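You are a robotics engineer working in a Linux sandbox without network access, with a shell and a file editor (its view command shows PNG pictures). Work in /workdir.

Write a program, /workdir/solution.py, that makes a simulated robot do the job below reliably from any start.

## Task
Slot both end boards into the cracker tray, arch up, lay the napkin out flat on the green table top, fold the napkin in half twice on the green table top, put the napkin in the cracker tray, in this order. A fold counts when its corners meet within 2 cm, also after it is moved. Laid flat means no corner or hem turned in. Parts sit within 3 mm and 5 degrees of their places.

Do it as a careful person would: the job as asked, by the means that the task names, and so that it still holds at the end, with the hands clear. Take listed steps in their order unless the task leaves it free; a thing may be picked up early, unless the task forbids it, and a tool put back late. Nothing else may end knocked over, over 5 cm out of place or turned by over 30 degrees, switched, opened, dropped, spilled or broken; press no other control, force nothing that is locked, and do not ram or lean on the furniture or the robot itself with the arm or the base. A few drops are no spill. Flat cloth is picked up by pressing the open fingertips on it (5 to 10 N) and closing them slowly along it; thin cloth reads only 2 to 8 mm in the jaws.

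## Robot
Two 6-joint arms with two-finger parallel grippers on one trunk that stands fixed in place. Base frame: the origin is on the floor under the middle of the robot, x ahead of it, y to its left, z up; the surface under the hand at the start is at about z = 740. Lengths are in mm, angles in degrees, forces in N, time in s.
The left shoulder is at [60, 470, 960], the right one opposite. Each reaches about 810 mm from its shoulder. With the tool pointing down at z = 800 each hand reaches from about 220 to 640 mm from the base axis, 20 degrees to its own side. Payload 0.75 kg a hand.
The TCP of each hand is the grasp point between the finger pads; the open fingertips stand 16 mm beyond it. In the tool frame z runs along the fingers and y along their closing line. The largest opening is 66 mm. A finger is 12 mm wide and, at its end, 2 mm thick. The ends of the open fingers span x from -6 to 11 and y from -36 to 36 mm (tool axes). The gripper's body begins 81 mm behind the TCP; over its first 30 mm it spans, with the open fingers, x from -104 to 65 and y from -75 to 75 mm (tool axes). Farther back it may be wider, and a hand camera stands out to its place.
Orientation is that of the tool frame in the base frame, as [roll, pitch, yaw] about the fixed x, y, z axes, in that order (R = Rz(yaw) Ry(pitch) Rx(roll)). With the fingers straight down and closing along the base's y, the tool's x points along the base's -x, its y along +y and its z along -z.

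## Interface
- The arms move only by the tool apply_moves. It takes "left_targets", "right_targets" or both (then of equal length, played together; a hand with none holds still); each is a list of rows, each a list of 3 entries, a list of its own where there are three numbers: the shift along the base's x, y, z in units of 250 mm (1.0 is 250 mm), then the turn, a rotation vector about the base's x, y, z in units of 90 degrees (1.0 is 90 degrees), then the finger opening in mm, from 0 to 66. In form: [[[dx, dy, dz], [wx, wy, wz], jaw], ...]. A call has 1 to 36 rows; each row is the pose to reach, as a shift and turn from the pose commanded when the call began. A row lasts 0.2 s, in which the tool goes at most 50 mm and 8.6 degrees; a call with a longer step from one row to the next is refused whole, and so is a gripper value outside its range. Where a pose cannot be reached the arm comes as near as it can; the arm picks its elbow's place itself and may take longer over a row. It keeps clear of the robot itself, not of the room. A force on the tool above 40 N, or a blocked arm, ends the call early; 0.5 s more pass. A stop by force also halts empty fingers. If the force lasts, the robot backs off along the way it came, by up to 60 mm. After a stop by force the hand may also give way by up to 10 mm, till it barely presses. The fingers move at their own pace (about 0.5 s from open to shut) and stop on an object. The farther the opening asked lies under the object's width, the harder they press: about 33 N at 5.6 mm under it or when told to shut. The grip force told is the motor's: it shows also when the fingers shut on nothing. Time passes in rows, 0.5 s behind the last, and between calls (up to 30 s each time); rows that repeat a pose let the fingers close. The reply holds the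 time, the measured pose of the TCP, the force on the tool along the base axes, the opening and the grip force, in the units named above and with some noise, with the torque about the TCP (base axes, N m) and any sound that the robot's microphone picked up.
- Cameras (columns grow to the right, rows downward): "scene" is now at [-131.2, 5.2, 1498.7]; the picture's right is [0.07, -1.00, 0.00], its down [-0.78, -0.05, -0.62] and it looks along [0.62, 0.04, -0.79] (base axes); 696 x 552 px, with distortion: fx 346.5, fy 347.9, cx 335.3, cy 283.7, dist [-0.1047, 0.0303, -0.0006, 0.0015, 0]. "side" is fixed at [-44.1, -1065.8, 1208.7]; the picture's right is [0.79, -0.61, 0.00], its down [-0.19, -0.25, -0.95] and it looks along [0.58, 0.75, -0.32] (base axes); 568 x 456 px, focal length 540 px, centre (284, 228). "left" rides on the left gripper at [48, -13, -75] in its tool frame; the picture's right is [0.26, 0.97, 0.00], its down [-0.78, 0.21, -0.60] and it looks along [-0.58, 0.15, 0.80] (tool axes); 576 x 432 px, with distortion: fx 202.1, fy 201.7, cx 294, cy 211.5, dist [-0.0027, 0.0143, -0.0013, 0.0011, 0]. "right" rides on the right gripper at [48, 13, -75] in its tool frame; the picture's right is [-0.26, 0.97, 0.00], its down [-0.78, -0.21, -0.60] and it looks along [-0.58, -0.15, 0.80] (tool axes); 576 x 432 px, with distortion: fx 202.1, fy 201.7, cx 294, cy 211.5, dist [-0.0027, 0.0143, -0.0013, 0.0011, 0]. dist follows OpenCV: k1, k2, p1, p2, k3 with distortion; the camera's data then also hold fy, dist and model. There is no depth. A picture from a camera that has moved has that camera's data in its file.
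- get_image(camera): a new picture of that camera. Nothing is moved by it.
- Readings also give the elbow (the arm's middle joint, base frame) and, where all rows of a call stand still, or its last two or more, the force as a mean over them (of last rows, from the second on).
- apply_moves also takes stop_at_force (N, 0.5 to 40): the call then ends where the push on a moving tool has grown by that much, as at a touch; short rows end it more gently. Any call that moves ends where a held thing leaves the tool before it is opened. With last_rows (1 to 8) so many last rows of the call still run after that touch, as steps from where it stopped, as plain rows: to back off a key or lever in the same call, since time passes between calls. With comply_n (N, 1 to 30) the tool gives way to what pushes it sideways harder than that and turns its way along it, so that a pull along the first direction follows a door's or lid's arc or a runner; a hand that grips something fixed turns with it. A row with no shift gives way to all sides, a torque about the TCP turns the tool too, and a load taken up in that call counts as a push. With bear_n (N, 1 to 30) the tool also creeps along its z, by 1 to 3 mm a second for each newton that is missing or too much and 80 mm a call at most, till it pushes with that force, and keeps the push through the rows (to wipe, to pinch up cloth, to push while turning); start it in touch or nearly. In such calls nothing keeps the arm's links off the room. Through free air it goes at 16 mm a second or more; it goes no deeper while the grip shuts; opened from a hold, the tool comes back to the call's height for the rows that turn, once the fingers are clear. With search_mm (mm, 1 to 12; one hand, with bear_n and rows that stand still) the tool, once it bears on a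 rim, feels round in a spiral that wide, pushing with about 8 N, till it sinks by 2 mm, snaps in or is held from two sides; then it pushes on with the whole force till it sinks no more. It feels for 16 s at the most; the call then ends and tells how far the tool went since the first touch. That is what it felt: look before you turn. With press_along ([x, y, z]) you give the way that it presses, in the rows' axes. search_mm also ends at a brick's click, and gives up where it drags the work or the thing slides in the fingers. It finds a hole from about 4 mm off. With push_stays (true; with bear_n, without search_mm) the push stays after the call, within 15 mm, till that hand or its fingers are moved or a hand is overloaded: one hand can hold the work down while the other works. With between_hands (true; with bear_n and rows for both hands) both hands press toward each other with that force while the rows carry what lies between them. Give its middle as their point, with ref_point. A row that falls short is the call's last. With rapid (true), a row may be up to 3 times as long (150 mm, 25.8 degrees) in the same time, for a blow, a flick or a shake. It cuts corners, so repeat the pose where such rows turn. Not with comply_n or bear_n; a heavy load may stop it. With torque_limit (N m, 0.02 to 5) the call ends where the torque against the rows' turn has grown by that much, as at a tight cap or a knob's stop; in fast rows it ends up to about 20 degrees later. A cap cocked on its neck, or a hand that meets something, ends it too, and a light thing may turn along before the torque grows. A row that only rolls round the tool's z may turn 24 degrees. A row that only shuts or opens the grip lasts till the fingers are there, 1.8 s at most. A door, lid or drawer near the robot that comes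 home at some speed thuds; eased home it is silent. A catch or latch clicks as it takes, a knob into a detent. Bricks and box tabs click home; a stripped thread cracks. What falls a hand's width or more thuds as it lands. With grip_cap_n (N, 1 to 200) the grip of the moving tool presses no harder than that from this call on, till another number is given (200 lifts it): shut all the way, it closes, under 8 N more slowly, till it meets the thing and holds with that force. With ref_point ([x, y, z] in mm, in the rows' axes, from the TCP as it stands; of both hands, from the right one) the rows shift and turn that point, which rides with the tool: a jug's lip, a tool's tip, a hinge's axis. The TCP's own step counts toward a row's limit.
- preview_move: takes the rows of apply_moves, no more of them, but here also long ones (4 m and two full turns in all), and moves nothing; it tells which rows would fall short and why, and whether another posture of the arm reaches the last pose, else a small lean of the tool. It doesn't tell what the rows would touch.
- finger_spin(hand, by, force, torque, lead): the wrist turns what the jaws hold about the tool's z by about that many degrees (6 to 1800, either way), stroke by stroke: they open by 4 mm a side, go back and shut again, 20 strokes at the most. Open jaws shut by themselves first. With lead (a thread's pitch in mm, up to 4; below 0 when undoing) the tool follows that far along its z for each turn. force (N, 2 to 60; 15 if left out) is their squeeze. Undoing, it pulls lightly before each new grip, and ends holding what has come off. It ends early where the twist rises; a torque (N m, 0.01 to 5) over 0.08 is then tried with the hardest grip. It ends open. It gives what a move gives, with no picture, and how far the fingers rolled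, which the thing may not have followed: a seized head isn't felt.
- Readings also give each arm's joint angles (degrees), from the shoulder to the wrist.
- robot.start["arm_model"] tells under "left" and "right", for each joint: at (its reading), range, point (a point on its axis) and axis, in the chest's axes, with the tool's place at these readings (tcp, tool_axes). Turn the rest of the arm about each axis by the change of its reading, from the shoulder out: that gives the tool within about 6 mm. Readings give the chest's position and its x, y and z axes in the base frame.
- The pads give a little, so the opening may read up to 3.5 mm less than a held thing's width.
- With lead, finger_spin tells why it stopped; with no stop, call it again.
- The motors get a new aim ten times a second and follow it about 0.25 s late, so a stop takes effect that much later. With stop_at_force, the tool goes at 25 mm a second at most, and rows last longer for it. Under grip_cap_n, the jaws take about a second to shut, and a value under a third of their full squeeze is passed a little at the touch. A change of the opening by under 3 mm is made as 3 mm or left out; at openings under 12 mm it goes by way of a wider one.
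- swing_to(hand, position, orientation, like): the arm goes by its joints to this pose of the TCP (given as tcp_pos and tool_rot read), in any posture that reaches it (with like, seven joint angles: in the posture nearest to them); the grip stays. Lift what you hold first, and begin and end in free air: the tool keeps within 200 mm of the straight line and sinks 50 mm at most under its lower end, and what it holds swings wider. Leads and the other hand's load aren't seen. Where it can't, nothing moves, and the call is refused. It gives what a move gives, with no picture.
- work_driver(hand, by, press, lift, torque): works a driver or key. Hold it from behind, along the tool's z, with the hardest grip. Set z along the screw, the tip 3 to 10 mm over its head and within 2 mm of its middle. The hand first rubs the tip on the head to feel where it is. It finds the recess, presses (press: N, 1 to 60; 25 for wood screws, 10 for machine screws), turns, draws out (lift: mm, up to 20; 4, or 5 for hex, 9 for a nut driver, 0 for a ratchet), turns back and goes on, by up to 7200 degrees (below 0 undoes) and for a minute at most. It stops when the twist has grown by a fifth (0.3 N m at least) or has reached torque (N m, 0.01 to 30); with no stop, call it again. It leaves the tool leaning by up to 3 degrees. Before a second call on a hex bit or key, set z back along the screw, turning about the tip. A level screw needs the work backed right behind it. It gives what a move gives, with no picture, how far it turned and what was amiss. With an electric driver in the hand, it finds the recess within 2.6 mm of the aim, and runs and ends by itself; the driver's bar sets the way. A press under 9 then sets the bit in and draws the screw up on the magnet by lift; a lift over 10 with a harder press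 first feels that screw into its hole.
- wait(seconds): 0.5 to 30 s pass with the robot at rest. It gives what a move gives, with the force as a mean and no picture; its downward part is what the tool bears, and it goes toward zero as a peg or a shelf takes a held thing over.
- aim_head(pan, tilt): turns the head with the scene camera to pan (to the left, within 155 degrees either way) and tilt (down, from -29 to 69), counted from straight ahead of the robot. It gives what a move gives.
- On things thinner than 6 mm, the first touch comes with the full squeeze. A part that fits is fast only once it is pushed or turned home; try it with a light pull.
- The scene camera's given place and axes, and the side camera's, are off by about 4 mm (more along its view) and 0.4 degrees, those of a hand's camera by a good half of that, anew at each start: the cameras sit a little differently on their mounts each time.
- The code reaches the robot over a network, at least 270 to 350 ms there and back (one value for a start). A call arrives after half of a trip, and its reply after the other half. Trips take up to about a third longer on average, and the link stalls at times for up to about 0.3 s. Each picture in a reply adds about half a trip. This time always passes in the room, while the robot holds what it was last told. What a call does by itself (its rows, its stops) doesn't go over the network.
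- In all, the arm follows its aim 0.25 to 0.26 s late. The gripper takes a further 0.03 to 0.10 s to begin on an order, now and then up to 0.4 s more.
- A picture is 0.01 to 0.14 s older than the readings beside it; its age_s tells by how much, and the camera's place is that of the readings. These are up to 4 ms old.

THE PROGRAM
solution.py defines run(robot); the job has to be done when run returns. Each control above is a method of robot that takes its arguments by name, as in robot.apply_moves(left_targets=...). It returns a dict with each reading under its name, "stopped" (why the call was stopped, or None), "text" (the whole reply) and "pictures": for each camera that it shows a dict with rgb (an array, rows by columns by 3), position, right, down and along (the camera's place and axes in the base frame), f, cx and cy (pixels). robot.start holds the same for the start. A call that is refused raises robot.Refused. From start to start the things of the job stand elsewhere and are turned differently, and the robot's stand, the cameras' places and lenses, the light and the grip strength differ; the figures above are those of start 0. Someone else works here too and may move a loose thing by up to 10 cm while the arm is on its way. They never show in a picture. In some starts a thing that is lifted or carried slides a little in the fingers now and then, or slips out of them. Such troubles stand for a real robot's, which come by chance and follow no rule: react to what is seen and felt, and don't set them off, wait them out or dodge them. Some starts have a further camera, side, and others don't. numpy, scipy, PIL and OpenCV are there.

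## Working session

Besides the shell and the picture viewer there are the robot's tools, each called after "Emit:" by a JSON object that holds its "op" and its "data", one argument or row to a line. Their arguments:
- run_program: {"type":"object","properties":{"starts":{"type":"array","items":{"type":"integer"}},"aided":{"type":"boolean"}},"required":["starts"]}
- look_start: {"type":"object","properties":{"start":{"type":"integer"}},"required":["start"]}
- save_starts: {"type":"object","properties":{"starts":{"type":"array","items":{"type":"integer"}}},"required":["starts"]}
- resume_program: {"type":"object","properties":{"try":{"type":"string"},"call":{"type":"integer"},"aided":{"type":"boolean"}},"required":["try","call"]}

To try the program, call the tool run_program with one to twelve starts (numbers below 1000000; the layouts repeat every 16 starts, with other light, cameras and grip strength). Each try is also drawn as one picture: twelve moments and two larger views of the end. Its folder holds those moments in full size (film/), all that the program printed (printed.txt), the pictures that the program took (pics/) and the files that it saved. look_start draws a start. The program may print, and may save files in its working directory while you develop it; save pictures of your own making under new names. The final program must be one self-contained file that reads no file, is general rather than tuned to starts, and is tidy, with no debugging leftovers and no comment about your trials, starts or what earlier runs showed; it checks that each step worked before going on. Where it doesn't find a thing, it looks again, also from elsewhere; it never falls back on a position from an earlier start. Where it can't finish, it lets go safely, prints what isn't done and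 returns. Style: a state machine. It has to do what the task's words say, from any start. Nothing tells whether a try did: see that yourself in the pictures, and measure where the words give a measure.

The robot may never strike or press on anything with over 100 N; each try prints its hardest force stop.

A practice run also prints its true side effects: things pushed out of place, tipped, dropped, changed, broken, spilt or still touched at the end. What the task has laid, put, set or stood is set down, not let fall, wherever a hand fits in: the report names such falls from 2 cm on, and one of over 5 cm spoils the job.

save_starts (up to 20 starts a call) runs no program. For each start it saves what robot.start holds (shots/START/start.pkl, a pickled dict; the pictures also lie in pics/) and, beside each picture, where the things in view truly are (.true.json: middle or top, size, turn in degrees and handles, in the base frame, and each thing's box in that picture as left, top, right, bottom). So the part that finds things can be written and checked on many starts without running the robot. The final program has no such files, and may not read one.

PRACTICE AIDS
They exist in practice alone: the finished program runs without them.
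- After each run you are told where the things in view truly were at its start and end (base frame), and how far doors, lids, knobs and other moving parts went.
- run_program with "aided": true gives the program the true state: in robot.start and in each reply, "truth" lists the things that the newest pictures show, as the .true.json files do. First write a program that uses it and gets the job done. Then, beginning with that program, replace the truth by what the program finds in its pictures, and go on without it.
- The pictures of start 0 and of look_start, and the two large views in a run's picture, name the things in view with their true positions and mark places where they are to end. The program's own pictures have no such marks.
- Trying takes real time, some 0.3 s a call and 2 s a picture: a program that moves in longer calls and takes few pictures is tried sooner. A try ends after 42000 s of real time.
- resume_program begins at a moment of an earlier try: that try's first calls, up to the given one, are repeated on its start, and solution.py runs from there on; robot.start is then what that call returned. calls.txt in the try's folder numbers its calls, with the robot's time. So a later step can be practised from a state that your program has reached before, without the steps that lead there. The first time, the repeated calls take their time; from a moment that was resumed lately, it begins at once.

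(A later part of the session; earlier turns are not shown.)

View /workdir/v/a.png

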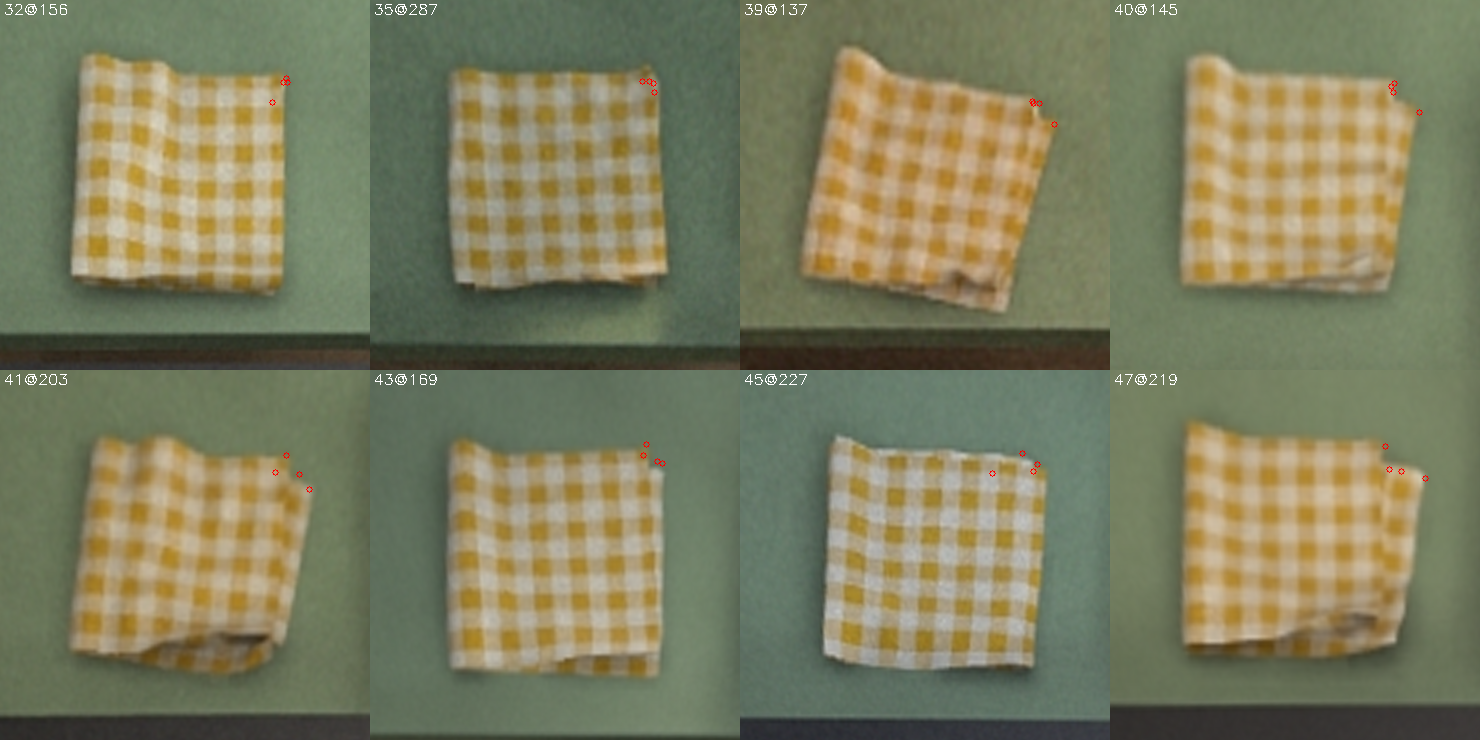

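```bash
cd /workdir; cat build.sh; wc -l src/*; ls dev
```

```text
#!/bin/bash
# build.sh            -> final program;  build.sh dev/x.py ... -> with harness and experiment
cd /workdir
if [ $# -eq 0 ]; then cat src/[a-z]_*.py > solution.py; else cat src/[a-z]_*.py dev/harness.py "$@" > solution.py; fi
python3 -m py_compile solution.py && rm -rf __pycache__; wc -l solution.py
   122 src/a_geom.py
   289 src/b_fit.py
   269 src/c_robot.py
   214 src/d_survey.py
   206 src/e_reach.py
   222 src/f_boards.py
   166 src/g_cloth.py
   362 src/h_plans.py
   165 src/i_hands.py
   326 src/j_job.py
  2341 total
base0.py
cal5.pkl
close.pkl
common.py
dry.py
dummy.py
e1.py
e10.py
e11.py
e12.py
e13.py
e14.py
e15.py
e16.py
e17.py
e18.py
e19.py
e2.py
e20.py
e21.py
e22.py
e23.py
e24.py
e25.py
e26.py
e27.py
e28.py
e29.py
e3.py
e30.py
e31.py
e32.py
e33.py
e34.py
e35.py
e36.py
e37.py
e38.py
e39.py
e4.py
e40.py
e41.py
e42.py
e43.py
e5.py
e6.py
e7.py
e8.py
e9.py
fold.py
fv.py
harness.py
hc.py
lab.py
lg.py
m.py
m2.py
models0.py
mv.py
p.py
sc.py
sv.py
t1.py
t10.py
t11.py
t12.py
t13.py
t14.py
t15.py
t16.py
t17.py
t18.py
t19.py
t2.py
t20.py
t21.py
t22.py
t23.py
t24.py
t25.py
t26.py
t27.py
t28.py
t29.py
t3.py
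t30.py
t31.py
t32.py
t33.py
t34.py
t35.py
t36.py
t37.py
t38.py
t39.py
t4.py
t40.py
t41.py
t42.py
t43.py
t44.py
t45.py
t46.py
t47.py
t48.py
t49.py
t5.py
t50.py
t51.py
t52.py
t53.py
t54.py
t55.py
t6.py
t60.py
t61.py
t62.py
t63.py
t64.py
t7.py
t8.py
t9.py
trace.py
tx.py
u.py
v.py
zz.py
```

```bash
cd /workdir; cat src/j_job.py
```

```text
# ---------------------------------------------------------------- the job

STEPS = ("slot both end boards into the tray", "lay the napkin out flat", "fold the napkin twice", "put the napkin in the tray")
GAZES = ((0.0, 52.0), (-12.0, 55.0), (12.0, 49.0))

# Per state: how often it may be entered, and the state that follows a setback in it.
STATES = {
    "orient": (3, "orient"), "fetch_board": (8, "count_boards"), "seat_board": (10, "count_boards"),
    "count_boards": (14, "count_boards"), "spread": (90, "set_down"), "drag": (10, "set_down"), "hang": (24, "set_down"),
    "smooth": (45, "set_down"), "fold": (8, "set_down"), "check_fold": (30, "set_down"), "aim": (14, "set_down"),
    "stow": (10, "set_down"), "inspect": (10, "inspect"), "retrieve": (6, "set_down"), "set_down": (24, "set_down"),
    "give_up": (2, "give_up")}


class Job:
    """The state machine: each state is a method that returns the name of the next."""

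    def __init__(self, robot):
        self.rig = Rig(robot)
        self.arms = self.left, self.right = self.rig.left, self.rig.right
        self.joiner, self.hands = Joiner(self.rig, self.right), Hands(self.rig)
        self.steps_done, self.visits, self.setbacks, self.gaze = 0, dict.fromkeys(STATES, 0), dict.fromkeys(STATES, 0), 0
        self.tray, self.seated, self.slot, self.rack_moved = None, [], None, pose()
        self.table, self.cloth, self.home, self.goal = None, None, None, None
        self.leading, self.pulled, self.open_corner, self.aims = np.zeros(3), [], None, 0

    def run(self):
        state = "orient"
        while state != "done":
            state = self.step(state)
        print("Not done: " + "; ".join(STEPS[self.steps_done:]) if self.steps_done < len(STEPS) else "The job is done.")

    def step(self, state):
        limit, recovery = STATES[state]
        self.visits[state] += 1
        if self.visits[state] > limit:
            return "done" if state == "give_up" else "give_up"
        try:
            return getattr(self, state)()
        except Setback as setback:
            print(f"{state}: {setback}")
            self.setbacks[state] += 1
            return recovery

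    # ------------------------------------------------------------ looking

    @property
    def tray_pose(self):
        return self.tray[0].frame.world

    def search(self, find, name):
        """What find makes of a scene picture; as long as that is None, the head looks from another direction."""
        for _ in GAZES:
            found = find(self.rig.look())
            if found is not None:
                return found
            self.gaze = (self.gaze + 1) % len(GAZES)
            self.rig.call("aim_head", pan=GAZES[self.gaze][0], tilt=GAZES[self.gaze][1])
        raise Setback(f"{name} is not to be seen")

    def track_tray(self, shot):
        """Brings the tray's place up to date; returns the picture if that shows it."""
        if self.tray is not None:
            tray = tray_bodies(self.tray_pose, self.seated)
            if best_fit([shot], [tray], outline=(5, 3), edge=(2, 1.5))[1] > 0.55:
                self.tray = tray
                return shot
        T = find_tray(shot, self.seated)
        if T is None:
            return None
        self.tray = tray_bodies(T, self.seated)
        return shot

    def view_napkin(self):
        """Looks at the table with the hands out of the way; the cloth is None if the napkin is all in the tray."""
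        def find(shot):
            table = self.track_tray(shot) and Table(shot, self.tray_pose)
            return table if table and (table.cloth is not None or table.stowed is not None) else None

        self.rig.park(*self.arms)
        self.table = self.search(find, "the napkin")
        self.cloth = None if self.table.cloth is None else Cloth(self.table)
        self.home = free_middle(self.table)
        return self.table, self.cloth

    def orient(self):
        """Finds the tray, and calibrates both arms and all cameras on it."""
        rig, left, right = self.rig, self.left, self.right
        rig.park(left, right)
        rig.call("aim_head", pan=GAZES[self.gaze][0], tilt=GAZES[self.gaze][1])
        self.search(self.track_tray, "the tray")
        tray = self.tray_pose
        middle, views = tray[:3, 3] + UP * 20, []
        for group in ([(right, middle + [-80, -40, 350], 180, 8), (left, [380, 330, 1000], 90, 52)],
                      [(right, middle + [-60, 230, 260], 90, 48)],
                      [(right, middle + [40, -120, 280], 90, 0), (left, [450, 150, 1000], 45, 50)],
                      [(right, middle + [-100, -200, 300], 230, 45), (left, [330, 20, 1000], 100, 45)]):
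            rig.travel({arm: arm.nearest(viewing_pose(middle, np.array(eye), yaw, slant)) for arm, eye, yaw, slant in group})
            for arm, *_ in group:
                shot = rig.look(arm, 15, 5)
                mount = measure_mount(shot, arm)
                if fit([shot], [Body(TRAY, Frame(tray))], outline=(40, 30, 20, 10, 5)).min() > 0.5:
                    views.append((arm, arm.q.copy(), shot, mount))
        rig.park(left, right)
        self.tray = tray_bodies(calibrate(rig, rig.look(), views, tray), ())
        return "fetch_board"

    # ------------------------------------------------------------ the boards

    def fetch_board(self):
        """Takes the nearest board out of the rack."""
        def find(shot):
            rack = self.track_tray(shot) and find_rack(shot, [-1, 1][len(self.seated):], self.tray)
            return rack and (rack, Table(shot, self.tray_pose))

        self.rig.park(self.right)
        rack, table = self.search(find, "the rack")
        self.slot = max({-1, 1} - set(self.seated), key=lambda side: apart(self.tray_pose @ slot_pose(side), rack[0].frame.world)[0])
        rack = self.joiner.take(rack, *plan_fetch(self.right, rack, self.tray, self.slot), self.tray)
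        move, T = plan_pull(self.right, rack, self.joiner.grip, self.tray, table, self.rack_moved)
        if not np.allclose(move, pose()):
            self.joiner.pull(T)
            self.rack_moved = self.rack_moved @ move
        self.joiner.lift()
        return "seat_board"

    def seat_board(self):
        """Slots the board in the hand into the tray."""
        ways = ways_to_seat(self.right, self.right.pose, self.joiner.grip, self.tray, self.slot)
        if not ways:
            raise Setback("the slot is out of reach")
        tray = self.joiner.seat(self.tray, ways[0][1], self.seated)
        self.seated.append(self.slot)
        self.tray = tray_bodies(tray[0].frame.world, self.seated)
        return self.after_boards()

    def count_boards(self):
        """After a setback: goes on with a board that is still in the fingers, or else looks which slots are filled."""
        if self.joiner.grip is not None and self.joiner.holds():
            self.joiner.lift()
            self.search(self.track_tray, "the tray")
            return "seat_board"
        self.joiner.back_off()
        self.rig.park(self.right)
        self.seated = seated_boards(self.search(self.track_tray, "the tray"), self.tray_pose)
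        self.tray = tray_bodies(self.tray_pose, self.seated)
        return self.after_boards()

    def after_boards(self):
        if len(self.seated) < 2:
            return "fetch_board"
        self.steps_done = 1
        return "spread"

    # ------------------------------------------------------------ laying the napkin flat

    def spread(self):
        """Looks at the napkin and decides how to get it flat."""
        table, cloth = self.view_napkin()
        self.steps_done, self.open_corner, self.goal = 1, None, self.home
        if cloth is None or table.stowed is not None and cloth.share < 0.3:
            return "retrieve"
        flaws = cloth.flaws(table.near)
        if flaws < 1.1 + 0.15 * len(self.pulled) + 0.05 * self.visits["hang"]:
            self.steps_done = 2
            return "fold"
        if cloth.nearly_open and len(self.pulled) < 3 and flaws < 6.5 - 1.5 * len(self.pulled):
            return "smooth"
        return "drag" if np.linalg.norm(cloth.middle - self.home) > 130 else "hang"

    def drag(self):
        """Slides the napkin over the table by its foremost part, which also loosens a heap."""
        strokes = plan_drag(self.table, self.cloth, self.arms, self.goal)
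        if strokes is None:
            raise Setback("the napkin is out of reach")
        self.hands.draw(strokes)
        self.leading = np.zeros(3)
        return "spread"

    def hang(self):
        """Lifts the napkin by the ends of its most hem-like edge, stretches it and lays it out."""
        margin = CORNER_INSET + 5 * self.setbacks["hang"] % 15
        plan = plan_hang(self.table, self.cloth, self.arms, self.home, self.leading, margin)
        if plan is None:
            self.goal = self.home + [0, 160, 0]
            return "drag"
        poses, way = plan
        self.pulled = []
        self.hands.take(poses)
        paths = plan_lift(self.table, self.pair(), self.home)
        if paths is None:
            raise Setback("the napkin cannot be lifted")
        self.hands.follow(paths, speed=130, hold=2)
        self.hands.stretch(self.left, self.right)
        lay, paths = plan_opening(self.table, self.pair(), self.home, way)
        self.hands.lay_out(paths, lay.travel)
        self.leading = lay.travel
        return "spread"

    def pair(self):
        return Pair({arm: arm.pose for arm in self.arms})

    def smooth(self):
        """Pulls the hem straight that needs it most, with the fingertips on its two corners."""
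        plan = plan_smoothing(self.table, self.cloth, self.arms, self.pulled)
        if plan is None:
            return "hang"
        self.pulled.append(plan[1])
        self.hands.draw(plan[0])
        return "spread"

    # ------------------------------------------------------------ folding and stowing

    def fold(self):
        """Lifts the napkin by its middle line and lays it down doubled; then swings one end of the crease onto the other."""
        left, right = self.arms
        plan = plan_fold(self.table, self.arms, self.cloth.corners, self.tray_pose)
        if plan is None or self.setbacks["fold"] % 3 == 2:
            self.setbacks["fold"] += plan is not None
            return "hang"
        poses, lay, paths = plan
        self.hands.take(poses)
        self.hands.lay_fold(paths)
        other_end = right.tip
        self.hands.release([right], 14 * lay.travel)
        self.rig.park(right)
        swing = swing_path(self.table, left, left.pose, other_end, lay.travel)
        if swing is None:
            raise Setback("the second fold is out of reach")
        self.hands.follow(swing, 0, -3, speed=100)
        self.hands.follow(swing, -3, None, speed=100)
        self.hands.release([left], 14 * lay.travel)
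        self.open_corner, self.aims = -unit(lay.travel + lay.across), 0
        return "check_fold"

    def check_fold(self):
        """Looks whether the napkin is a neat quarter, and whether the corner where its four corners lie points to the tray."""
        _, cloth = self.view_napkin()
        if cloth is None or not cloth.folded:
            print("The napkin does not lie neatly folded; laying it out again.")
            return "spread"
        self.steps_done = 3
        corner, self.open_corner = cloth.corner_toward(self.open_corner)
        ready = (Haul(self.tray_pose, cloth.middle).direction @ self.open_corner > math.cos(math.radians(22))
                 and tray_distance(self.tray_pose, corner) > 22)
        return "stow" if ready or self.aims >= 3 else "aim"

    def aim(self):
        """Turns the folded napkin so that its open corner points to the tray."""
        self.aims += 1
        plan = plan_twist(self.table, self.arms, self.cloth, self.open_corner, self.tray_pose)
        if plan is None:
            raise Setback("the folded napkin is out of reach")
        self.hands.twist(*plan)
        self.open_corner = rot_z(tool_yaw(plan[2]) - tool_yaw(plan[1])) @ self.open_corner
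        return "check_fold"

    def stow(self):
        """Takes the folded napkin by all four corners at once and draws it over the rim into the tray."""
        arm, middle = self.right, self.cloth.middle
        corner, outward = self.cloth.corner_toward(self.open_corner)
        T = plan_bite(self.table, arm, corner, outward, Haul(self.tray_pose, middle))
        if T is None:
            self.open_corner = None if self.aims >= 3 else self.open_corner
            return "aim" if self.aims < 3 else "hang"
        self.hands.bite(arm, T, corner, outward)
        thickness = arm.gap
        self.track_tray(self.rig.look())
        path = Haul(self.tray_pose, middle).path(arm, arm.pose)
        if path is None:
            raise Setback("the tray is out of reach with the napkin")
        self.open_corner = None
        for first, last in ((0, -2), (-2, None)):
            self.hands.follow({arm: path}, first, last, speed=90)
            if arm.gap < thickness - LAYER_GAP:
                raise Setback("a layer of the napkin slipped from the fingers")
        self.hands.release([arm])
        return "inspect"

    def inspect(self):
        """Looks whether the napkin lies in the tray."""
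        table, cloth = self.view_napkin()
        if table.stowed is None or cloth is not None and cloth.share > 0.03:
            print("The napkin is not all in the tray; laying it out again.")
            return "spread"
        self.steps_done = 4
        return "done"

    # ------------------------------------------------------------ recovery

    def retrieve(self):
        """Pinches the napkin where it lies in the tray, to lay it back on the table."""
        depth = depth_in(self.table.stowed & self.table.chart.polygon(apply(self.tray_pose, box([-70, 70], [-70, 70], [0]))))
        point = self.table.chart.place(np.unravel_index(depth.argmax(), depth.shape))
        stances = [stance for along in (0, 45, 90, 135)
                   for stance in self.table.stances(self.right, point, along + 20 * self.visits["retrieve"], level=TRAY_FLOOR)]
        if not stances:
            raise Setback("the napkin is out of reach in the tray")
        self.hands.take({self.right: min(stances, key=lambda stance: stance[0])[1]})
        return "set_down"

    def set_down(self):
        """Lays what the hands still hold of the napkin on the free table, and frees them."""
        holding = [arm for arm in self.arms if holds_cloth(arm)]
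        if holding and (max(arm.tip[2] for arm in holding) > TABLE_Z + 70 or tray_distance(self.tray_pose, holding[0].tip) < 1):
            self.open_corner = None
            self.hands.rise([arm for arm in self.arms if arm not in holding and arm.tip[2] < TABLE_Z + 30])
            self.rig.park(*(arm for arm in self.arms if arm not in holding))
            self.rig.move(plan_setting_down(self.table, holding, self.home), speed=110)
        self.hands.release([arm for arm in self.arms if arm in holding or arm.tip[2] < TABLE_Z + 30])
        return "spread" if self.open_corner is None else "check_fold"

    def give_up(self):
        """Puts down what the hands hold and takes them clear."""
        if self.joiner.grip is not None and self.joiner.holds():
            self.joiner.stand_in(self.tray)
        elif self.table is not None:
            self.set_down()
        self.rig.park(*self.arms)
        return "done"


def run(robot):
    Job(robot).run()
```

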